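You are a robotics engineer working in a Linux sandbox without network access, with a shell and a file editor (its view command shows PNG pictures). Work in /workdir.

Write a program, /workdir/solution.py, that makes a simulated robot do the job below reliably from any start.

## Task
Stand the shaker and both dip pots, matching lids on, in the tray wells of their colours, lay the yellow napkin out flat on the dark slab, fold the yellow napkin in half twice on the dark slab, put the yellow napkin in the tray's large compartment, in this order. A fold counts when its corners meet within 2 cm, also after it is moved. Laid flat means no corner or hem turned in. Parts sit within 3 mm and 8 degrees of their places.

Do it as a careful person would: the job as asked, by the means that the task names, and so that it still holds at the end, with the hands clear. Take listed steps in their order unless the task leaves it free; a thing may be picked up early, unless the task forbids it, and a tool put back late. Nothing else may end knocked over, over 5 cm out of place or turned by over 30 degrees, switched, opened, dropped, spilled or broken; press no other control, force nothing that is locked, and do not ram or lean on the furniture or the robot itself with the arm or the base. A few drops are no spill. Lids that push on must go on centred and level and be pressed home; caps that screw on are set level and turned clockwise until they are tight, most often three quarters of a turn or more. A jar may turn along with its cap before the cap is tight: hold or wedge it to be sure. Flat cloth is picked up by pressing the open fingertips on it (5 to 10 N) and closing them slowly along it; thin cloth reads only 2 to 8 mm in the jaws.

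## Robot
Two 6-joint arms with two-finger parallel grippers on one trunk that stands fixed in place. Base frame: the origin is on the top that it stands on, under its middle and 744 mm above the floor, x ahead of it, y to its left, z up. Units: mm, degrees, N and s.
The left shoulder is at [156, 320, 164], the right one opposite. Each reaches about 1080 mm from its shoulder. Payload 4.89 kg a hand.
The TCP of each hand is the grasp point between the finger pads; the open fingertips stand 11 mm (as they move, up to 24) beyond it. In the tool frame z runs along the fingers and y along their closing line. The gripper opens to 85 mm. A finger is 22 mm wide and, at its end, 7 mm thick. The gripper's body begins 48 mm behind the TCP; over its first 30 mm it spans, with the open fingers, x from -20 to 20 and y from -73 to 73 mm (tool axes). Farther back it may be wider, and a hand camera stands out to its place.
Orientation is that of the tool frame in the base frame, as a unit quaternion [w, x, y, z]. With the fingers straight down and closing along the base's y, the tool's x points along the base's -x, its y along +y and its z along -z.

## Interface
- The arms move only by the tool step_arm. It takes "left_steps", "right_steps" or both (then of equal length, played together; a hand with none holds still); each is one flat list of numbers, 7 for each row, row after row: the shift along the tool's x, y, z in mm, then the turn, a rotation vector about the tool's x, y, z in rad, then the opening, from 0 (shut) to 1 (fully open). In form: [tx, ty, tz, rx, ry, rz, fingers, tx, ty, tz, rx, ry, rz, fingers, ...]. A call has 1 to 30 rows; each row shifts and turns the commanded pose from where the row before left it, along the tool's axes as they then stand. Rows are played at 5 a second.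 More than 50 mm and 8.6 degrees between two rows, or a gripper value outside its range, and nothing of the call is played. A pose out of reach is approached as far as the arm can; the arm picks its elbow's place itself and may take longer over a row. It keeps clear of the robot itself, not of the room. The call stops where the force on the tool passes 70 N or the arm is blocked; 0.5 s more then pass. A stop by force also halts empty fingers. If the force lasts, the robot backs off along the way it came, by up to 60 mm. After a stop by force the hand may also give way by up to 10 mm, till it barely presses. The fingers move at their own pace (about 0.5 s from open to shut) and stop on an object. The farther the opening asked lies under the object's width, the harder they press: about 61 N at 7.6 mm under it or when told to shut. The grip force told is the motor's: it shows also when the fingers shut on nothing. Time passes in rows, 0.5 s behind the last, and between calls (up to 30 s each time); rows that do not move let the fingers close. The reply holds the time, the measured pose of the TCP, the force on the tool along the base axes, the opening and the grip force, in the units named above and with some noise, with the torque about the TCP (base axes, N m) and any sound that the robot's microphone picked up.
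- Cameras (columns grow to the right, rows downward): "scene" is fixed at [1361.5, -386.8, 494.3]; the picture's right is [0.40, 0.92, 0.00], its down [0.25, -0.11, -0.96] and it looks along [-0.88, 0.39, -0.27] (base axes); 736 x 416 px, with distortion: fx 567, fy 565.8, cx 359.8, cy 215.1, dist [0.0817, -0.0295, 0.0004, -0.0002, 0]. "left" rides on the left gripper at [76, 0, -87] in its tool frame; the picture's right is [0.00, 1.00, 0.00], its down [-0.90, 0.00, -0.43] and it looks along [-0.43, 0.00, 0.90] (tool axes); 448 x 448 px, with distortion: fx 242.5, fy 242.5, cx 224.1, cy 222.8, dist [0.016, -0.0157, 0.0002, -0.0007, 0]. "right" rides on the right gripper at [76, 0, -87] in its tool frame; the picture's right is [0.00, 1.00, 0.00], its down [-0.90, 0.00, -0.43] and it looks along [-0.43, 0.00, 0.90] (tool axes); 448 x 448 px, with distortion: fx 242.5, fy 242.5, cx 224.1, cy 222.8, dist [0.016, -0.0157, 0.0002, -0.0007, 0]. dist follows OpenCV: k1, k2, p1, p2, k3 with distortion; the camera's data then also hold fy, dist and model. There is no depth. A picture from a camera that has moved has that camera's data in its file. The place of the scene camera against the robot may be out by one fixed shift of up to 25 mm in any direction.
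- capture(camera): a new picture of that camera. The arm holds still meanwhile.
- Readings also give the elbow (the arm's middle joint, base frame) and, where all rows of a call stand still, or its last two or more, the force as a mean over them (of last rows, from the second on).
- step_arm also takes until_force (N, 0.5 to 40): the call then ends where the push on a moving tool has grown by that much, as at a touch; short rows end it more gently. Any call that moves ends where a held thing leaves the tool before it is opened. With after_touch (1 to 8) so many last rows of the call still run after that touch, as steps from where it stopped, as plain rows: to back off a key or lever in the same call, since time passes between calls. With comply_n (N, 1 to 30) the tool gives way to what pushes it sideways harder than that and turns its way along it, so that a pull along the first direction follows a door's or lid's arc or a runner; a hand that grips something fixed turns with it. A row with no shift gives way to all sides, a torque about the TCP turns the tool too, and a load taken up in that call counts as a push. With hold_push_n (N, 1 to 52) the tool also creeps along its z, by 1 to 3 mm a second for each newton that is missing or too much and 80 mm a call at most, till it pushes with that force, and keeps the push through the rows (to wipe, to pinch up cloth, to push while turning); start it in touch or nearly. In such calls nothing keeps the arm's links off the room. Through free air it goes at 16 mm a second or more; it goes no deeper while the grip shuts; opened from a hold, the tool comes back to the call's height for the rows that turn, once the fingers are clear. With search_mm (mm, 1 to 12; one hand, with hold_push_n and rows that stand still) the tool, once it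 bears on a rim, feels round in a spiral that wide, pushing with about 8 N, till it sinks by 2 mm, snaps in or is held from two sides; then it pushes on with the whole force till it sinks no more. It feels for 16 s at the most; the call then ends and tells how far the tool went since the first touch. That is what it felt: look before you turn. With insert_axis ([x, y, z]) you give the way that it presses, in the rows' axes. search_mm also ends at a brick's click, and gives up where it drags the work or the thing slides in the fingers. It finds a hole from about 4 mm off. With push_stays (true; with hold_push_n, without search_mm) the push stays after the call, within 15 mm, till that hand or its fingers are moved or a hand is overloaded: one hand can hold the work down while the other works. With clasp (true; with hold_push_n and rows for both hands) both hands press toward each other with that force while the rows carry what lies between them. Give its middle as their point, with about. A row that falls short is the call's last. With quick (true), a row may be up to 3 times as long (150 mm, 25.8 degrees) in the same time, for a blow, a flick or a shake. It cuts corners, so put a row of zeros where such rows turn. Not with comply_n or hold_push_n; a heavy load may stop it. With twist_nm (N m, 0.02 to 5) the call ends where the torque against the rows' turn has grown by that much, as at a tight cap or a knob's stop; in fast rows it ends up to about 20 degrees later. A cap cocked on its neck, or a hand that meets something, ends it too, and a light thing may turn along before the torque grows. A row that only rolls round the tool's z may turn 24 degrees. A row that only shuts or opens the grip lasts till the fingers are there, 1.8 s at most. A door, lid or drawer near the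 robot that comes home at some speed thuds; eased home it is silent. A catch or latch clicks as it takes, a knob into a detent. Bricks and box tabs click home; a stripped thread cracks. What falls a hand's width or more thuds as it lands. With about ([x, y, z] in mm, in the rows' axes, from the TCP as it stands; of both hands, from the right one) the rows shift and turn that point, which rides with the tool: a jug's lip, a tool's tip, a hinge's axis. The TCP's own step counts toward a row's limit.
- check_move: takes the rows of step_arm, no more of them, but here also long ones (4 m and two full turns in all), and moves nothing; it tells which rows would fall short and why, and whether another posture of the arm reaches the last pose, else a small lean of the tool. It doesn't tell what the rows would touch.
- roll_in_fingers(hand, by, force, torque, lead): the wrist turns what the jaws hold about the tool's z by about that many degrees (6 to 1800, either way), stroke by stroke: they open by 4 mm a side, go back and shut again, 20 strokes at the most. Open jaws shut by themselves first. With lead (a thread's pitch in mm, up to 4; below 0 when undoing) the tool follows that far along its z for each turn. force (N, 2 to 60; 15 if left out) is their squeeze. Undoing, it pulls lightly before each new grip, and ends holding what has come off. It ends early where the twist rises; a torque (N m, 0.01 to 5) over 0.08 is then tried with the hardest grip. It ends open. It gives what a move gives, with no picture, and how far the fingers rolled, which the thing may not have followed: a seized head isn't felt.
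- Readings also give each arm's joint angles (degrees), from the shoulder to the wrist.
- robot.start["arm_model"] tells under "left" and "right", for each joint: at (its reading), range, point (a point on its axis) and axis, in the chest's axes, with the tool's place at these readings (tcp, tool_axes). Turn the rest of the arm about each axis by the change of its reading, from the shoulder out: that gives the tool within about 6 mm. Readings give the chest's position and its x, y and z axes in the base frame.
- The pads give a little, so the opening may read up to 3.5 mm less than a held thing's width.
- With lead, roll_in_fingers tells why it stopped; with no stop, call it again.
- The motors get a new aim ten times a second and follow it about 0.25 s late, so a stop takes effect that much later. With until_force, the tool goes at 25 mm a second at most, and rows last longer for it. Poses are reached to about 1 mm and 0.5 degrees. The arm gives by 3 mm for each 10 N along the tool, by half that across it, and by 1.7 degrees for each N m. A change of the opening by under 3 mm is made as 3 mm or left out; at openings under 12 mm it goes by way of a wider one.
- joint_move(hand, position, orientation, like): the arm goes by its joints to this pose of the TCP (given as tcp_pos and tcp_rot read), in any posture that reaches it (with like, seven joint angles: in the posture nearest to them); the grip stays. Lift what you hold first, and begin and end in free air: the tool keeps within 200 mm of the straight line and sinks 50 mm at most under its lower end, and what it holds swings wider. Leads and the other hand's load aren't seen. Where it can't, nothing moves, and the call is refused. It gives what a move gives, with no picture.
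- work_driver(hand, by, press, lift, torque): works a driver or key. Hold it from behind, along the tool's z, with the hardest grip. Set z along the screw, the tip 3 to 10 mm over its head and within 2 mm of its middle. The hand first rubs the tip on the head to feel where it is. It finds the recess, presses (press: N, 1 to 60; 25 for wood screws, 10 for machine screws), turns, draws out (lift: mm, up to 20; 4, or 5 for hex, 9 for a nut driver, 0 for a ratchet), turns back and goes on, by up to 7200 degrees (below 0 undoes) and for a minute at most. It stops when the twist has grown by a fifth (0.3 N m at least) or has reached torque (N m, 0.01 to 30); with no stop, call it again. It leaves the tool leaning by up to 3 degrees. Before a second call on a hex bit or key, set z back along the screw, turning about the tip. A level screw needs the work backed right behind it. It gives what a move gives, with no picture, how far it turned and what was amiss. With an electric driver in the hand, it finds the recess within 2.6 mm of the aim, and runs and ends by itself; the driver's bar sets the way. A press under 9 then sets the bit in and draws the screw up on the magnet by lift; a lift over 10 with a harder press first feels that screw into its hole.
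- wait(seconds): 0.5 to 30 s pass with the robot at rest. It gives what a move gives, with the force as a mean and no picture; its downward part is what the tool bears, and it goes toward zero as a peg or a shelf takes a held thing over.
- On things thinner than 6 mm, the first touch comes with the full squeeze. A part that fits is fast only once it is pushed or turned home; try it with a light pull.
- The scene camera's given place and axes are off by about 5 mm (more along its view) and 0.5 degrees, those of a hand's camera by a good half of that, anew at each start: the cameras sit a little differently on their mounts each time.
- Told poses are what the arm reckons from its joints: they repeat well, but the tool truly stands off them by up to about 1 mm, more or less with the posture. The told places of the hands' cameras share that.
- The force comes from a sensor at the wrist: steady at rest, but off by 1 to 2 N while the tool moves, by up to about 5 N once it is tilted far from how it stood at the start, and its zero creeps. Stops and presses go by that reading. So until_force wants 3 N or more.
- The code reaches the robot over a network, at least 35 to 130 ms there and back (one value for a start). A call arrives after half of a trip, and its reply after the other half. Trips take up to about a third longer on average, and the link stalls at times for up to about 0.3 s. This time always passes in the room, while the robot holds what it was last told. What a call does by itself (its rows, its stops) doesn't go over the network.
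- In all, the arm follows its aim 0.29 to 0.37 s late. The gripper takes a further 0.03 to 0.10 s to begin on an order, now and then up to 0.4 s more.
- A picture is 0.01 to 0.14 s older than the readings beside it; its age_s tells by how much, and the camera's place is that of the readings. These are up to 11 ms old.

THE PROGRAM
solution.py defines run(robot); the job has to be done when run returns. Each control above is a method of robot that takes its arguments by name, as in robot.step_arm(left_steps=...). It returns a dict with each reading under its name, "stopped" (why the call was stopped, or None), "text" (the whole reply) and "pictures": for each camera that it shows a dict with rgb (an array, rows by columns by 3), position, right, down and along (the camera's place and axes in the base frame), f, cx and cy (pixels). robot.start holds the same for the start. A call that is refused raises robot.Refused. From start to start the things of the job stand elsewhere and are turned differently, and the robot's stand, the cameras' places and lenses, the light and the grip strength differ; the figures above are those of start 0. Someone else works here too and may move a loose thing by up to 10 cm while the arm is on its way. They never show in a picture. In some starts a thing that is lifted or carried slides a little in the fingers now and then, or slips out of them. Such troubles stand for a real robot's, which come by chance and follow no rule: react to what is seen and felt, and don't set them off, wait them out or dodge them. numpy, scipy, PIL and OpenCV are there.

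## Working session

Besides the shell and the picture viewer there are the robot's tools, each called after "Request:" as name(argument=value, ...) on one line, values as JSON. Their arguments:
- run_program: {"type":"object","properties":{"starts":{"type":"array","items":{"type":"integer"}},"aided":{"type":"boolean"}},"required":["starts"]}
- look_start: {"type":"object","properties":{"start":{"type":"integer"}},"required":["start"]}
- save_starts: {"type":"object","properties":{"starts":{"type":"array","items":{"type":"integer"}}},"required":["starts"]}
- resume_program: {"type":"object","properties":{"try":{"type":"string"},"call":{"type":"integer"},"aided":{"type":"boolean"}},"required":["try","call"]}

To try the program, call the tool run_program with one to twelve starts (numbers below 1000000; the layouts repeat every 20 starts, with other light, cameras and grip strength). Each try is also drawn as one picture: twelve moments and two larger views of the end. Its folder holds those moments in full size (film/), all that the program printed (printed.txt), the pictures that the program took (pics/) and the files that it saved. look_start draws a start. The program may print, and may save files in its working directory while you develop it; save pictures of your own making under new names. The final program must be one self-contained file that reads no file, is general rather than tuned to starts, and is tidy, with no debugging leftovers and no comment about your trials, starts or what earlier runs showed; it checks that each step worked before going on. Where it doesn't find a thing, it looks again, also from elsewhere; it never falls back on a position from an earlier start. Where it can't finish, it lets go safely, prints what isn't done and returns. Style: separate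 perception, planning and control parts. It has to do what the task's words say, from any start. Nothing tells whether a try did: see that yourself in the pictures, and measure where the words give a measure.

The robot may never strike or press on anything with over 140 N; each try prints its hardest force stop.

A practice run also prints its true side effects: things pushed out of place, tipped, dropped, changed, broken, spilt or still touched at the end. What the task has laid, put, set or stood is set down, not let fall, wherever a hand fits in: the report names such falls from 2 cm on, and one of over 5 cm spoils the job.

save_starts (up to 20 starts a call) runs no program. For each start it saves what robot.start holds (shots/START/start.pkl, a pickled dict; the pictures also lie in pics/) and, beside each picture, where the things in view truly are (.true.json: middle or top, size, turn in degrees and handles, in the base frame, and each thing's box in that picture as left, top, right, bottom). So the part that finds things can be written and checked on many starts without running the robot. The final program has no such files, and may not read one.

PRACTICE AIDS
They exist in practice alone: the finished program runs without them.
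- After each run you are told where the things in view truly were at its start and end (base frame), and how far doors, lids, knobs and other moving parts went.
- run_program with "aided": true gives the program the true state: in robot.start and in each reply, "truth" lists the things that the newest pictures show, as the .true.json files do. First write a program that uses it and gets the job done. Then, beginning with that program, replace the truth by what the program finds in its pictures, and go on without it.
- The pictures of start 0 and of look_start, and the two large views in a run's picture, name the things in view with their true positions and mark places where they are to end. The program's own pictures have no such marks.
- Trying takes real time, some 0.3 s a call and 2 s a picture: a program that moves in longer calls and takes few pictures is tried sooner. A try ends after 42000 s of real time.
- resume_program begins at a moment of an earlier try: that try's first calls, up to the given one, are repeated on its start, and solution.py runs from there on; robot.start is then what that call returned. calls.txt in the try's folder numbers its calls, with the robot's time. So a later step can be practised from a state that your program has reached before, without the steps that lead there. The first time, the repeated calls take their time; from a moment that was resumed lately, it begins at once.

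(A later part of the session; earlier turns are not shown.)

Request:
run_program(starts=[15000,15021,15042,15063,15084,15105,15126,15147,15168,15189,15210,15231])

```text
start 15000: the program ran to its end; ended at 1192 s after 507 calls; force stops 0; side effects: none; picture: runs/054_start15000/film.png
truly, at the start (base frame, mm): bamboo tasting tray middle [371.0, 497.0, 5.0], turned -59.0 degrees; salsa pot middle [-82.0, -144.0, 16.0], turned 50.0 degrees; salsa pot lid middle [80.0, -99.0, 8.0], turned -134.0 degrees; guacamole pot middle [105.0, -299.0, 16.0], turned -128.0 degrees; guacamole pot lid middle [194.0, -242.0, 8.0], turned -53.0 degrees; pepper shaker middle [-87.0, 60.0, 24.0], turned -142.0 degrees; yellow napkin middle [242.0, 128.0, 1.0], its own corners [[304.0, 209.0, -3.0], [441.0, 174.0, -4.0], [328.0, 133.0, -2.0], [105.0, 13.0, -3.0]], 43% lying open; dark slab top [222.0, 125.0, -4.0], turned -122.0 degrees; tray's large compartment top [335.0, 476.0, 1.0], turned -59.0 degrees
truly, at the end (base frame, mm): bamboo tasting tray middle [371.0, 497.0, 5.0], turned -59.0 degrees; salsa pot middle [430.0, 617.0, 21.0], turned 15.0 degrees; salsa pot lid middle [429.0, 617.0, 47.0], turned -146.0 degrees; guacamole pot middle [504.0, 491.0, 21.0], turned 78.0 degrees; guacamole pot lid middle [504.0, 489.0, 47.0], turned 87.0 degrees; pepper shaker middle [466.0, 554.0, 30.0], turned -141.0 degrees; yellow napkin middle [336.0, 467.0, 4.0], its own corners [[307.0, 361.0, 5.0], [309.0, 360.0, 2.0], [313.0, 367.0, 7.0], [301.0, 426.0, 3.0]], 27% lying open; dark slab top [222.0, 125.0, -4.0], turned -122.0 degrees; tray's large compartment top [335.0, 476.0, 1.0], turned -59.0 degrees
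Trouble: no arm reaches both the grey shaker and its place.
Trouble: the fingers didn't get round the red pot.
Done.

start 15021: the program ran to its end; ended at 914 s after 405 calls; force stops 0; side effects: none; picture: runs/054_start15021/film.png
truly, at the start (base frame, mm): bamboo tasting tray middle [312.0, 471.0, 7.0], turned -170.0 degrees; salsa pot middle [359.0, -258.0, 18.0], turned -30.0 degrees; salsa pot lid middle [431.0, -149.0, 10.0], turned -138.0 degrees; guacamole pot middle [449.0, -336.0, 18.0], turned 132.0 degrees; guacamole pot lid middle [229.0, -128.0, 10.0], turned 9.0 degrees; pepper shaker middle [188.0, -247.0, 27.0], turned 53.0 degrees; yellow napkin middle [213.0, 129.0, 2.0], its own corners [[220.0, 231.0, -2.0], [353.0, 276.0, -3.0], [281.0, 181.0, 0.0], [160.0, -44.0, -3.0]], 43% lying open; dark slab top [284.0, 98.0, -3.0], turned -92.0 degrees; tray's large compartment top [304.0, 514.0, 3.0], turned -170.0 degrees
truly, at the end (base frame, mm): bamboo tasting tray middle [312.0, 471.0, 7.0], turned -170.0 degrees; salsa pot middle [407.0, 370.0, 24.0], turned -74.0 degrees; salsa pot lid middle [407.0, 369.0, 51.0], turned -32.0 degrees; guacamole pot middle [257.0, 345.0, 24.0], turned 21.0 degrees; guacamole pot lid middle [256.0, 345.0, 51.0], turned 157.0 degrees; pepper shaker middle [331.0, 357.0, 32.0], turned -178.0 degrees; yellow napkin middle [312.0, 511.0, 5.0], its own corners [[376.0, 458.0, 3.0], [378.0, 432.0, 4.0], [387.0, 436.0, 6.0], [385.0, 437.0, 11.0]], 25% lying open; dark slab top [284.0, 98.0, -3.0], turned -92.0 degrees; tray's large compartment top [304.0, 514.0, 3.0], turned -170.0 degrees
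Trouble: the fingers didn't get round the grey shaker.
Done.

start 15042: the program ran to its end; ended at 1027 s after 459 calls; force stops 0; side effects: none; picture: runs/054_start15042/film.png
truly, at the start (base frame, mm): bamboo tasting tray middle [295.0, 448.0, 7.0], turned 180.0 degrees; salsa pot middle [378.0, -238.0, 18.0], turned -100.0 degrees; salsa pot lid middle [160.0, -249.0, 11.0], turned -72.0 degrees; guacamole pot middle [115.0, -133.0, 18.0], turned -111.0 degrees; guacamole pot lid middle [216.0, -370.0, 11.0], turned 45.0 degrees; pepper shaker middle [18.0, -190.0, 26.0], turned 72.0 degrees; yellow napkin middle [248.0, 85.0, 4.0], its own corners [[270.0, 184.0, -1.0], [409.0, 209.0, -1.0], [324.0, 126.0, 1.0], [172.0, -79.0, -1.0]], 43% lying open; dark slab top [269.0, 64.0, -2.0], turned -101.0 degrees; tray's large compartment top [296.0, 490.0, 4.0], turned 180.0 degrees
truly, at the end (base frame, mm): bamboo tasting tray middle [295.0, 448.0, 7.0], turned 180.0 degrees; salsa pot middle [368.0, 337.0, 23.0], turned -82.0 degrees; salsa pot lid middle [367.0, 337.0, 49.0], turned 58.0 degrees; guacamole pot middle [221.0, 339.0, 23.0], turned 152.0 degrees; guacamole pot lid middle [219.0, 339.0, 49.0], turned -35.0 degrees; pepper shaker middle [294.0, 339.0, 32.0], turned -78.0 degrees; yellow napkin middle [300.0, 484.0, 6.0], its own corners [[384.0, 416.0, 4.0], [377.0, 424.0, 20.0], [381.0, 414.0, 6.0], [381.0, 414.0, 5.0]], 26% lying open; dark slab top [269.0, 64.0, -2.0], turned -101.0 degrees; tray's large compartment top [295.0, 490.0, 4.0], turned 180.0 degrees
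Trouble: the fingers didn't get round the red pot.
Done.

start 15063: the program ran to its end; ended at 796 s after 354 calls; force stops 0; side effects: none; picture: runs/054_start15063/film.png
truly, at the start (base frame, mm): bamboo tasting tray middle [333.0, 426.0, 7.0], turned 80.0 degrees; salsa pot middle [157.0, -191.0, 18.0], turned -175.0 degrees; salsa pot lid middle [303.0, -176.0, 10.0], turned 78.0 degrees; guacamole pot middle [440.0, -232.0, 18.0], turned -1.0 degrees; guacamole pot lid middle [411.0, -432.0, 10.0], turned 34.0 degrees; pepper shaker middle [313.0, -323.0, 28.0], turned 124.0 degrees; yellow napkin middle [249.0, 75.0, 1.0], its own corners [[246.0, 177.0, -3.0], [375.0, 234.0, -4.0], [313.0, 133.0, -1.0], [217.0, -102.0, -3.0]], 44% lying open; dark slab top [300.0, 54.0, -4.0], turned -93.0 degrees; tray's large compartment top [380.0, 419.0, 2.0], turned 80.0 degrees
truly, at the end (base frame, mm): bamboo tasting tray middle [332.0, 427.0, 7.0], turned 80.0 degrees; salsa pot middle [195.0, 366.0, 25.0], turned 94.0 degrees; salsa pot lid middle [194.0, 366.0, 54.0], turned -2.0 degrees; guacamole pot middle [222.0, 529.0, 25.0], turned -51.0 degrees; guacamole pot lid middle [221.0, 528.0, 54.0], turned -116.0 degrees; pepper shaker middle [210.0, 447.0, 34.0], turned 73.0 degrees; yellow napkin middle [378.0, 415.0, 5.0], its own corners [[292.0, 350.0, 7.0], [293.0, 345.0, 6.0], [296.0, 347.0, 3.0], [297.0, 351.0, 7.0]], 26% lying open; dark slab top [300.0, 54.0, -4.0], turned -93.0 degrees; tray's large compartment top [379.0, 419.0, 2.0], turned 80.0 degrees
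Done.

start 15084: the program ran to its end; ended at 922 s after 406 calls; force stops 0; side effects: none; picture: runs/054_start15084/film.png
truly, at the start (base frame, mm): bamboo tasting tray middle [379.0, 457.0, 5.0], turned 152.0 degrees; salsa pot middle [67.0, -159.0, 17.0], turned -101.0 degrees; salsa pot lid middle [173.0, -348.0, 9.0], turned -137.0 degrees; guacamole pot middle [434.0, -200.0, 17.0], turned -57.0 degrees; guacamole pot lid middle [344.0, -374.0, 9.0], turned 150.0 degrees; pepper shaker middle [221.0, -188.0, 26.0], turned -128.0 degrees; yellow napkin middle [263.0, 79.0, 1.0], its own corners [[279.0, 180.0, -4.0], [415.0, 213.0, -4.0], [336.0, 127.0, -2.0], [199.0, -89.0, -4.0]], 43% lying open; dark slab top [307.0, 65.0, -5.0], turned -96.0 degrees; tray's large compartment top [400.0, 498.0, 1.0], turned 152.0 degrees
truly, at the end (base frame, mm): bamboo tasting tray middle [379.0, 457.0, 5.0], turned 152.0 degrees; salsa pot middle [393.0, 312.0, 23.0], turned 117.0 degrees; salsa pot lid middle [394.0, 311.0, 51.0], turned 151.0 degrees; guacamole pot middle [252.0, 387.0, 23.0], turned -127.0 degrees; guacamole pot lid middle [253.0, 387.0, 51.0], turned 100.0 degrees; pepper shaker middle [322.0, 349.0, 32.0], turned 122.0 degrees; yellow napkin middle [392.0, 490.0, 4.0], its own corners [[288.0, 450.0, 2.0], [300.0, 453.0, 9.0], [294.0, 458.0, 3.0], [295.0, 451.0, 3.0]], 26% lying open; dark slab top [307.0, 65.0, -5.0], turned -96.0 degrees; tray's large compartment top [400.0, 498.0, 1.0], turned 152.0 degrees
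Done.

start 15105: the program ran to its end; ended at 841 s after 391 calls; force stops 0; side effects: none; picture: runs/054_start15105/film.png
truly, at the start (base frame, mm): bamboo tasting tray middle [463.0, 421.0, 4.0], turned 165.0 degrees; salsa pot middle [7.0, -131.0, 16.0], turned -96.0 degrees; salsa pot lid middle [219.0, -428.0, 8.0], turned 159.0 degrees; guacamole pot middle [333.0, -335.0, 16.0], turned -44.0 degrees; guacamole pot lid middle [149.0, -209.0, 8.0], turned 102.0 degrees; pepper shaker middle [407.0, -252.0, 25.0], turned 47.0 degrees; yellow napkin middle [297.0, 36.0, -1.0], its own corners [[315.0, 137.0, -5.0], [452.0, 169.0, -6.0], [372.0, 81.0, -4.0], [227.0, -129.0, -5.0]], 43% lying open; dark slab top [318.0, 6.0, -6.0], turned -100.0 degrees; tray's large compartment top [475.0, 466.0, 0.0], turned 165.0 degrees
truly, at the end (base frame, mm): bamboo tasting tray middle [462.0, 419.0, 4.0], turned 165.0 degrees; salsa pot middle [507.0, 282.0, 22.0], turned 150.0 degrees; salsa pot lid middle [507.0, 282.0, 50.0], turned 81.0 degrees; guacamole pot middle [352.0, 322.0, 22.0], turned -117.0 degrees; guacamole pot lid middle [351.0, 322.0, 50.0], turned -108.0 degrees; pepper shaker middle [429.0, 301.0, 31.0], turned 17.0 degrees; yellow napkin middle [471.0, 476.0, 4.0], its own corners [[578.0, 499.0, 0.0], [572.0, 505.0, 2.0], [571.0, 508.0, 2.0], [567.0, 505.0, 3.0]], 24% lying open; dark slab top [318.0, 6.0, -6.0], turned -100.0 degrees; tray's large compartment top [474.0, 464.0, 0.0], turned 165.0 degrees
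Done.

start 15126: the program ran to its end; ended at 934 s after 438 calls; force stops 0; side effects: none; picture: runs/054_start15126/film.png
truly, at the start (base frame, mm): bamboo tasting tray middle [334.0, 441.0, -1.0], turned 90.0 degrees; salsa pot middle [436.0, -158.0, 10.0], turned 157.0 degrees; salsa pot lid middle [182.0, -325.0, 3.0], turned -112.0 degrees; guacamole pot middle [258.0, -238.0, 10.0], turned -60.0 degrees; guacamole pot lid middle [206.0, -137.0, 3.0], turned 31.0 degrees; pepper shaker middle [453.0, -391.0, 18.0], turned 62.0 degrees; yellow napkin middle [376.0, 109.0, -4.0], its own corners [[390.0, 211.0, -9.0], [526.0, 248.0, -9.0], [449.0, 157.0, -7.0], [314.0, -60.0, -8.0]], 43% lying open; dark slab top [340.0, 89.0, -10.0], turned -96.0 degrees; tray's large compartment top [375.0, 441.0, -4.0], turned 90.0 degrees
truly, at the end (base frame, mm): bamboo tasting tray middle [334.0, 441.0, -1.0], turned 90.0 degrees; salsa pot middle [225.0, 370.0, 15.0], turned 58.0 degrees; salsa pot lid middle [225.0, 369.0, 41.0], turned 167.0 degrees; guacamole pot middle [224.0, 513.0, 15.0], turned -94.0 degrees; guacamole pot lid middle [223.0, 513.0, 41.0], turned -63.0 degrees; pepper shaker middle [225.0, 440.0, 24.0], turned -7.0 degrees; yellow napkin middle [372.0, 431.0, 0.0], its own corners [[444.0, 356.0, -3.0], [449.0, 361.0, 0.0], [453.0, 360.0, 1.0], [450.0, 360.0, 3.0]], 25% lying open; dark slab top [340.0, 89.0, -10.0], turned -96.0 degrees; tray's large compartment top [375.0, 441.0, -4.0], turned 90.0 degrees
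Trouble: a move stopped in row 5 (right hand): the held thing left the tool; the commanded pose is now the measured one.
Done.

start 15147: the program ran to its end; ended at 800 s after 362 calls; force stops 0; side effects: none; picture: runs/054_start15147/film.png
truly, at the start (base frame, mm): bamboo tasting tray middle [310.0, 315.0, 2.0], turned 177.0 degrees; salsa pot middle [309.0, -326.0, 13.0], turned 110.0 degrees; salsa pot lid middle [560.0, -298.0, 5.0], turned -119.0 degrees; guacamole pot middle [473.0, -299.0, 13.0], turned 88.0 degrees; guacamole pot lid middle [182.0, -310.0, 5.0], turned -81.0 degrees; pepper shaker middle [450.0, -438.0, 21.0], turned -66.0 degrees; yellow napkin middle [313.0, -40.0, -2.0], its own corners [[306.0, 61.0, -7.0], [433.0, 124.0, -7.0], [375.0, 20.0, -5.0], [283.0, -219.0, -6.0]], 44% lying open; dark slab top [324.0, -70.0, -8.0], turned -88.0 degrees; tray's large compartment top [313.0, 358.0, -2.0], turned 177.0 degrees; wooden rolling pin middle [91.0, -920.0, 171.0], turned -80.0 degrees
truly, at the end (base frame, mm): bamboo tasting tray middle [310.0, 314.0, 2.0], turned 177.0 degrees; salsa pot middle [379.0, 196.0, 18.0], turned 81.0 degrees; salsa pot lid middle [380.0, 196.0, 45.0], turned -119.0 degrees; guacamole pot middle [229.0, 205.0, 18.0], turned -12.0 degrees; guacamole pot lid middle [228.0, 205.0, 45.0], turned -162.0 degrees; pepper shaker middle [304.0, 201.0, 27.0], turned -126.0 degrees; yellow napkin middle [316.0, 358.0, 3.0], its own corners [[229.0, 298.0, 3.0], [231.0, 290.0, -2.0], [231.0, 297.0, 7.0], [223.0, 301.0, 4.0]], 26% lying open; dark slab top [324.0, -70.0, -8.0], turned -88.0 degrees; tray's large compartment top [313.0, 358.0, -2.0], turned 177.0 degrees
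Done.

start 15168: the program ran to its end; ended at 958 s after 430 calls; force stops 0; side effects: none; picture: runs/054_start15168/film.png
truly, at the start (base frame, mm): bamboo tasting tray middle [325.0, 463.0, 6.0], turned 74.0 degrees; salsa pot middle [343.0, -161.0, 17.0], turned 150.0 degrees; salsa pot lid middle [449.0, -137.0, 9.0], turned -31.0 degrees; guacamole pot middle [418.0, -297.0, 17.0], turned -87.0 degrees; guacamole pot lid middle [231.0, -295.0, 9.0], turned 124.0 degrees; pepper shaker middle [242.0, -121.0, 26.0], turned -90.0 degrees; yellow napkin middle [215.0, 146.0, 1.0], its own corners [[201.0, 247.0, -3.0], [324.0, 317.0, -4.0], [272.0, 211.0, -2.0], [199.0, -32.0, -3.0]], 43% lying open; dark slab top [298.0, 112.0, -4.0], turned -92.0 degrees; tray's large compartment top [368.0, 451.0, 2.0], turned 74.0 degrees
truly, at the end (base frame, mm): bamboo tasting tray middle [323.0, 463.0, 6.0], turned 74.0 degrees; salsa pot middle [190.0, 420.0, 23.0], turned 161.0 degrees; salsa pot lid middle [190.0, 419.0, 50.0], turned -1.0 degrees; guacamole pot middle [231.0, 569.0, 23.0], turned 82.0 degrees; guacamole pot lid middle [231.0, 570.0, 50.0], turned -35.0 degrees; pepper shaker middle [209.0, 494.0, 32.0], turned -170.0 degrees; yellow napkin middle [368.0, 457.0, 5.0], its own corners [[305.0, 536.0, 2.0], [317.0, 551.0, 4.0], [321.0, 552.0, 12.0], [312.0, 553.0, 3.0]], 26% lying open; dark slab top [298.0, 112.0, -4.0], turned -92.0 degrees; tray's large compartment top [366.0, 451.0, 2.0], turned 74.0 degrees
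Trouble: the fingers didn't get round the green lid.
Done.

start 15189: the program ran to its end; ended at 819 s after 364 calls; force stops 0; side effects: none; picture: runs/054_start15189/film.png
truly, at the start (base frame, mm): bamboo tasting tray middle [323.0, 432.0, 1.0], turned -102.0 degrees; salsa pot middle [409.0, -265.0, 12.0], turned -143.0 degrees; salsa pot lid middle [321.0, -407.0, 4.0], turned 134.0 degrees; guacamole pot middle [431.0, -389.0, 12.0], turned 157.0 degrees; guacamole pot lid middle [156.0, -314.0, 4.0], turned 41.0 degrees; pepper shaker middle [313.0, -288.0, 21.0], turned 127.0 degrees; yellow napkin middle [323.0, 13.0, -4.0], its own corners [[328.0, 116.0, -9.0], [461.0, 162.0, -9.0], [391.0, 68.0, -7.0], [277.0, -161.0, -8.0]], 43% lying open; dark slab top [313.0, 25.0, -10.0], turned -96.0 degrees; tray's large compartment top [278.0, 441.0, -3.0], turned -102.0 degrees
truly, at the end (base frame, mm): bamboo tasting tray middle [323.0, 432.0, 1.0], turned -102.0 degrees; salsa pot middle [456.0, 484.0, 18.0], turned -143.0 degrees; salsa pot lid middle [456.0, 484.0, 46.0], turned -66.0 degrees; guacamole pot middle [424.0, 329.0, 18.0], turned -53.0 degrees; guacamole pot lid middle [423.0, 330.0, 46.0], turned -69.0 degrees; pepper shaker middle [440.0, 407.0, 27.0], turned -94.0 degrees; yellow napkin middle [276.0, 453.0, 0.0], its own corners [[213.0, 539.0, 1.0], [221.0, 536.0, 9.0], [219.0, 542.0, -3.0], [219.0, 542.0, -2.0]], 26% lying open; dark slab top [313.0, 25.0, -10.0], turned -96.0 degrees; tray's large compartment top [278.0, 441.0, -3.0], turned -102.0 degrees
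Done.

start 15210: the program ran to its end; ended at 926 s after 423 calls; force stops 0; side effects: none; picture: runs/054_start15210/film.png
truly, at the start (base frame, mm): bamboo tasting tray middle [306.0, 363.0, 6.0], turned -110.0 degrees; salsa pot middle [396.0, -259.0, 17.0], turned 119.0 degrees; salsa pot lid middle [184.0, -294.0, 10.0], turned 80.0 degrees; guacamole pot middle [274.0, -501.0, 17.0], turned -17.0 degrees; guacamole pot lid middle [94.0, -301.0, 10.0], turned 21.0 degrees; pepper shaker middle [197.0, -217.0, 25.0], turned -144.0 degrees; yellow napkin middle [241.0, 12.0, 2.0], its own corners [[254.0, 113.0, -2.0], [391.0, 150.0, -3.0], [313.0, 59.0, 0.0], [179.0, -157.0, -2.0]], 43% lying open; dark slab top [268.0, 3.0, -3.0], turned -99.0 degrees; tray's large compartment top [266.0, 377.0, 3.0], turned -110.0 degrees
truly, at the end (base frame, mm): bamboo tasting tray middle [302.0, 364.0, 6.0], turned -110.0 degrees; salsa pot middle [432.0, 394.0, 23.0], turned 93.0 degrees; salsa pot lid middle [434.0, 394.0, 49.0], turned -136.0 degrees; guacamole pot middle [380.0, 256.0, 23.0], turned -55.0 degrees; guacamole pot lid middle [379.0, 256.0, 49.0], turned -139.0 degrees; pepper shaker middle [406.0, 324.0, 31.0], turned 179.0 degrees; yellow napkin middle [263.0, 384.0, 6.0], its own corners [[173.0, 329.0, 6.0], [173.0, 326.0, 3.0], [173.0, 332.0, 11.0], [166.0, 335.0, 8.0]], 26% lying open; dark slab top [268.0, 3.0, -3.0], turned -99.0 degrees; tray's large compartment top [262.0, 379.0, 3.0], turned -110.0 degrees
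Done.

start 15231: the program ran to its end; ended at 821 s after 360 calls; force stops 0; side effects: none; picture: runs/054_start15231/film.png
truly, at the start (base frame, mm): bamboo tasting tray middle [334.0, 465.0, 5.0], turned 174.0 degrees; salsa pot middle [438.0, -195.0, 16.0], turned 172.0 degrees; salsa pot lid middle [189.0, -321.0, 9.0], turned 140.0 degrees; guacamole pot middle [287.0, -283.0, 16.0], turned 73.0 degrees; guacamole pot lid middle [249.0, -433.0, 9.0], turned 157.0 degrees; pepper shaker middle [76.0, -198.0, 25.0], turned 138.0 degrees; yellow napkin middle [251.0, 64.0, 1.0], its own corners [[278.0, 162.0, -3.0], [419.0, 180.0, -4.0], [329.0, 101.0, -2.0], [168.0, -95.0, -3.0]], 43% lying open; dark slab top [282.0, 66.0, -5.0], turned -95.0 degrees; tray's large compartment top [339.0, 507.0, 1.0], turned 174.0 degrees
truly, at the end (base frame, mm): bamboo tasting tray middle [334.0, 464.0, 5.0], turned 174.0 degrees; salsa pot middle [395.0, 342.0, 22.0], turned -28.0 degrees; salsa pot lid middle [394.0, 342.0, 48.0], turned 90.0 degrees; guacamole pot middle [247.0, 359.0, 22.0], turned 74.0 degrees; guacamole pot lid middle [246.0, 360.0, 48.0], turned 97.0 degrees; pepper shaker middle [322.0, 350.0, 30.0], turned -82.0 degrees; yellow napkin middle [335.0, 509.0, 4.0], its own corners [[427.0, 569.0, 2.0], [422.0, 574.0, 4.0], [421.0, 569.0, 11.0], [425.0, 571.0, 2.0]], 26% lying open; dark slab top [282.0, 66.0, -5.0], turned -95.0 degrees; tray's large compartment top [339.0, 507.0, 1.0], turned 174.0 degrees
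Done.
```

```bash
cd /workdir && cat dev/raw2.py && python3 dev/raw2.py 054 . 1 0.9 185 4; ls runs/054_start15000 runs/054_start15000/pics | tail -40
```

```text
"""ortho crops round the napkin in un-aided runs: raw2.py RUN startre n scale half"""
import sys,json,glob,re; sys.path.insert(0,'dev'); from data import *
globals().update(src())
a=sys.argv; n=int(a[3]); sc=float(a[4]); half=float(a[5]); rows=[]
for d in sorted(glob.glob('runs/%s_*'%a[1])):
    if not re.search(a[2],d.split('start')[1]): continue
    fs=[f for f in sorted(glob.glob(d+'/pics/*.png'),key=lambda f:int(os.path.basename(f).split('_')[0])) if 'scene' not in f]
    ims=[]
    for f in fs[::-1]:
        j=json.load(open(f[:-3]+'json')); j['rgb']=cv2.imread(f)[...,::-1]; v=View(j)
        g=level_grid((300,200),560,4,0); c=np.nan_to_num(v.colours(g)); r,gr,b=np.moveaxis(tone(c),-1,0)
        gold=(gr-b)*(r-gr>-0.04)*(r-gr<0.8*(gr-b)); m=np.uint8(gold>max(0.6,0.76*np.sort(gold,axis=None)[-500]))
        k,l,st,ce=cv2.connectedComponentsWithStats(m)
        if k<2 or st[1:,4].max()<900: continue
        cen=g[l==1+st[1:,4].argmax()].mean(0)
        g=level_grid((0,0),half,1/sc,0)@turn(UP,-95).T+[cen[0],cen[1],0]
        ims.append(label(np.nan_to_num(v.colours(g)).clip(0,255).astype(np.uint8),d[-5:]+' '+os.path.basename(f)[:-4]))
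        if len(ims)==n: break
    rows+=ims[::-1]
mont(rows,n if len(a)<7 else int(a[6]))
319_left.json
319_left.png
334_left.json
334_left.png
337_left.json
337_left.png
341_left.json
341_left.png
355_left.json
355_left.png
357_left.json
357_left.png
359_left.json
359_left.png
361_left.json
361_left.png
365_right.json
365_right.png
397_right.json
397_right.png
415_right.json
415_right.png
436_left.json
436_left.png
460_right.json
460_right.png
480_right.json
480_right.png
503_left.json
503_left.png
521_left.json
521_left.png
540_left.json
540_left.png
543_right.json
543_right.png
561_left.json
561_left.png
563_left.json
563_left.png
```

View /tmp/m.png

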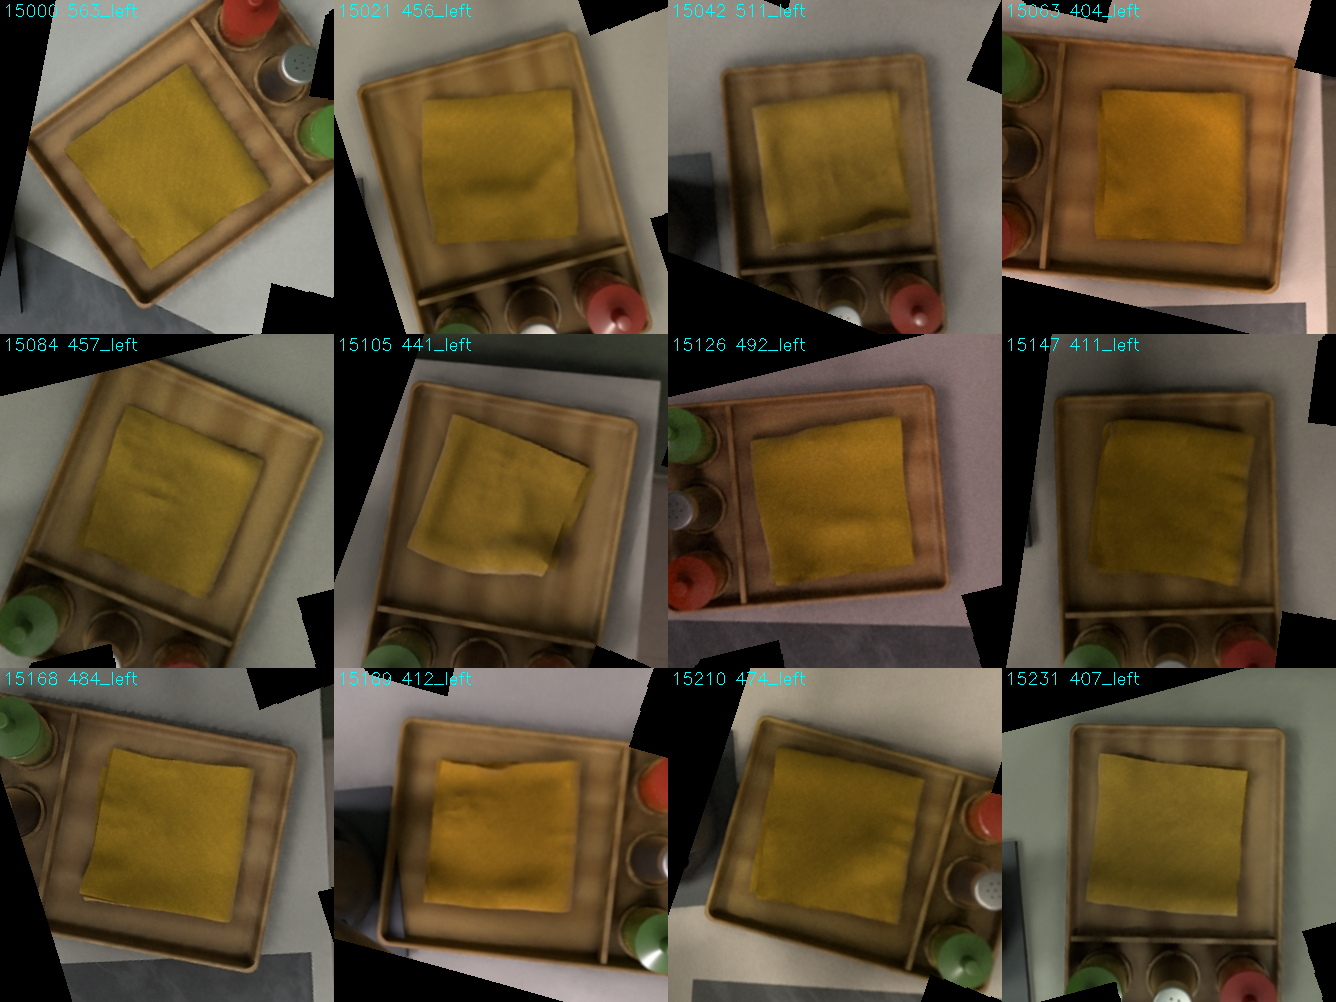

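```bash
cd /workdir && python3 dev/raw2.py 054 '15000|15021' 10 0.75 200 5
```

```text
(no output)
```

View /tmp/m.png

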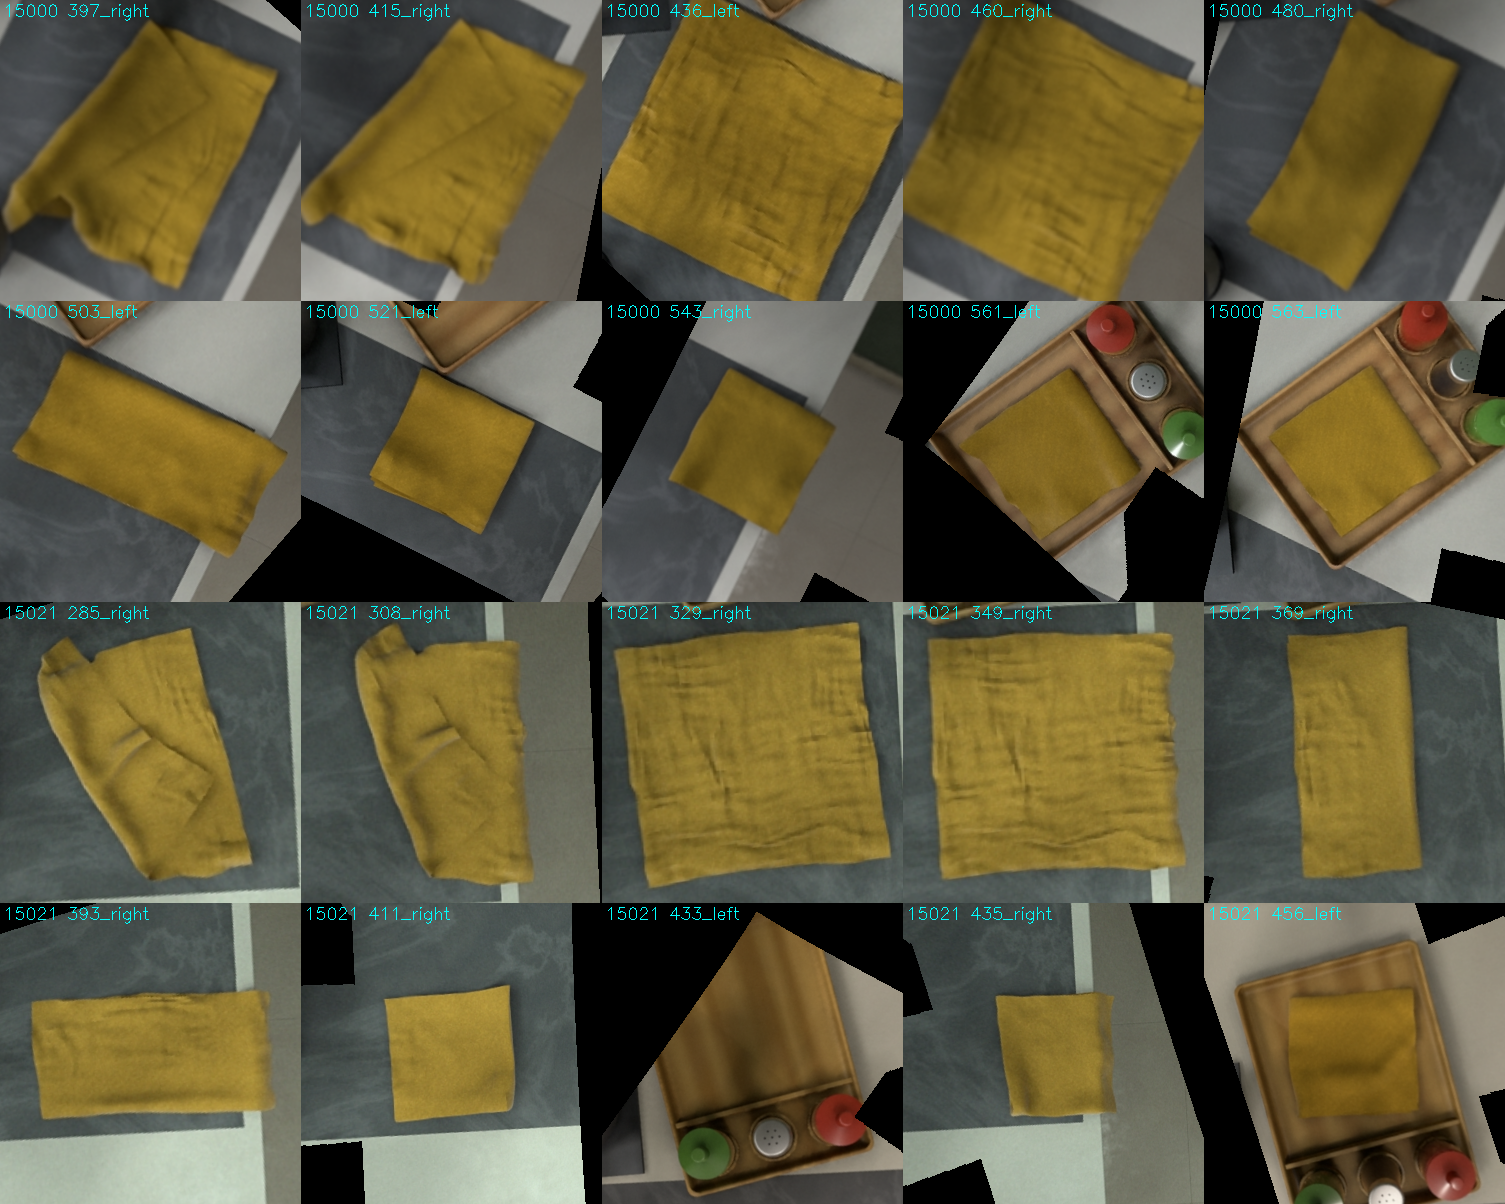

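```bash
cd /workdir && ls src dev/old/src23 && wc -l src/*.py && diff <(cat dev/old/src23/*.py) <(cat dev/old/src25/*.py)
```

```text
dev/old/src23:
00_head.py
10_view.py
15_things.py
17_strays.py
20_napkin.py
30_kin.py
40_plan.py
45_drape.py
50_control.py
52_draping.py
55_eyes.py
60_rigid.py
70_folding.py
90_run.py

src:
00_head.py
10_view.py
15_things.py
17_strays.py
20_napkin.py
30_kin.py
40_plan.py
45_drape.py
50_control.py
52_draping.py
55_eyes.py
60_rigid.py
70_folding.py
90_run.py
   148 src/00_head.py
   181 src/10_view.py
   331 src/15_things.py
    80 src/17_strays.py
   130 src/20_napkin.py
    95 src/30_kin.py
   224 src/40_plan.py
   493 src/45_drape.py
   204 src/50_control.py
   129 src/52_draping.py
   163 src/55_eyes.py
   171 src/60_rigid.py
   138 src/70_folding.py
    25 src/90_run.py
  2512 total
151,152d150
< 
< 
1179c1177,1178
<         rooms[usable] = np.minimum(rooms[usable], self.room(hand, postures[usable], thing.shape.width, self.rests(OTHER[hand])[0], things=others))
---
>         resting = self.rests(OTHER[hand])[0]
>         rooms[usable] = np.minimum(rooms[usable], self.room(hand, postures[usable], thing.shape.width, resting, things=others))
1431c1430
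<         return 7.5 - 0.5 * self.leans[1]
---
>         return 6.5 - 0.48 * self.leans[1]
1518c1517,1518
<             options += [(grasp, Lay(end, 2 * sheet.yaw - grasp.yaw, centre, cost)) for grasp in self._scoops(middle, -1, half, span(middle, hinge))]
---
>             options += [(grasp, Lay(end, 2 * sheet.yaw - grasp.yaw, centre, cost))
>                         for grasp in self._scoops(middle, -1, half, span(middle, hinge))]
1520a1521,1531
>     def best_swing(self, sheet):
>         """To which side, left (1) or right (-1), a flat sheet's first crease is best swung for the second fold."""
>         sheet = self._at_brink(sheet, (sheet.centre - self.site.slab.centre[:2]) @ heading(self.site.slab.yaw + 90))
> 
>         def worth(side):
>             halved = Sheet(sheet.place(0.75 * sheet.length, 0), sheet.yaw - 90 * side, sheet.width, 0.51 * sheet.length, 1, side)
>             slide = self.sliding([halved], self.folding)
>             return slide.worth if slide else -np.inf
> 
>         return max((1, -1), key=worth)
> 
1552c1563
<         """The move that slides the cloth till the side of one of some sheets sticks out.
---
>         """The move that slides the cloth till the side of one of some sheets sticks out, by preference that of the first.
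1556c1567,1568
<         return first(self._choose_among(Slide, [option for sheet in sheets for option in self._slides(sheet, then, spare)])
---
>         return first(self._choose_among(Slide, [(grasp, lay._replace(cost=lay.cost + 14 * rank)) for rank, sheet in enumerate(sheets)
>                                                 for grasp, lay in self._slides(sheet, then, spare)])
2349a2362
>     CREEP = 3.5  # the first page creeps out at the end that is turned next, so it is laid this far toward the other end
2357c2370
<         self.creases, self.tip, self.flattenings = [], 0.0, 0
---
>         self.creases, self.swing, self.tip, self.flattenings = [], 1, 0.0, 0
2408c2421,2422
<             return [Sheet.of(napkin, self.site.slab.yaw, self.side)]
---
>             sheet = Sheet.of(napkin, self.site.slab.yaw, self.side)
>             return [sheet._replace(skew=sheet.skew + self.swing * self.CREEP)]
2410c2424
<             return [Sheet.of(napkin, self.creases[0] - 90 * crease, self.side, 1, crease) for crease in (1, -1)]
---
>             return [Sheet.of(napkin, self.creases[0] - 90 * crease, self.side, 1, crease) for crease in (self.swing, -self.swing)]
2440a2455,2456
>         if self.stage == self.FLAT:
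>             self.swing = ClothPlanner(self.eyes.planner).best_swing(*self.sheets(napkin))
2464c2480,2481
<             self.creases = [move.lay.yaw + move.grasp.roll + np.sign(move.grasp.lean) * (crease - self.site.slab.yaw) for crease in self.creases]
---
>             self.creases = [move.lay.yaw + move.grasp.roll + np.sign(move.grasp.lean) * (crease - self.site.slab.yaw)
>                             for crease in self.creases]
```

```bash
cd /workdir && python3 dev/raw2.py 054 '15000' 6 1.25 190 3 && cp /tmp/m.png /tmp/m1.png && python3 dev/raw2.py 054 '15021' 6 1.25 190 3
```

```text
(no output)
```

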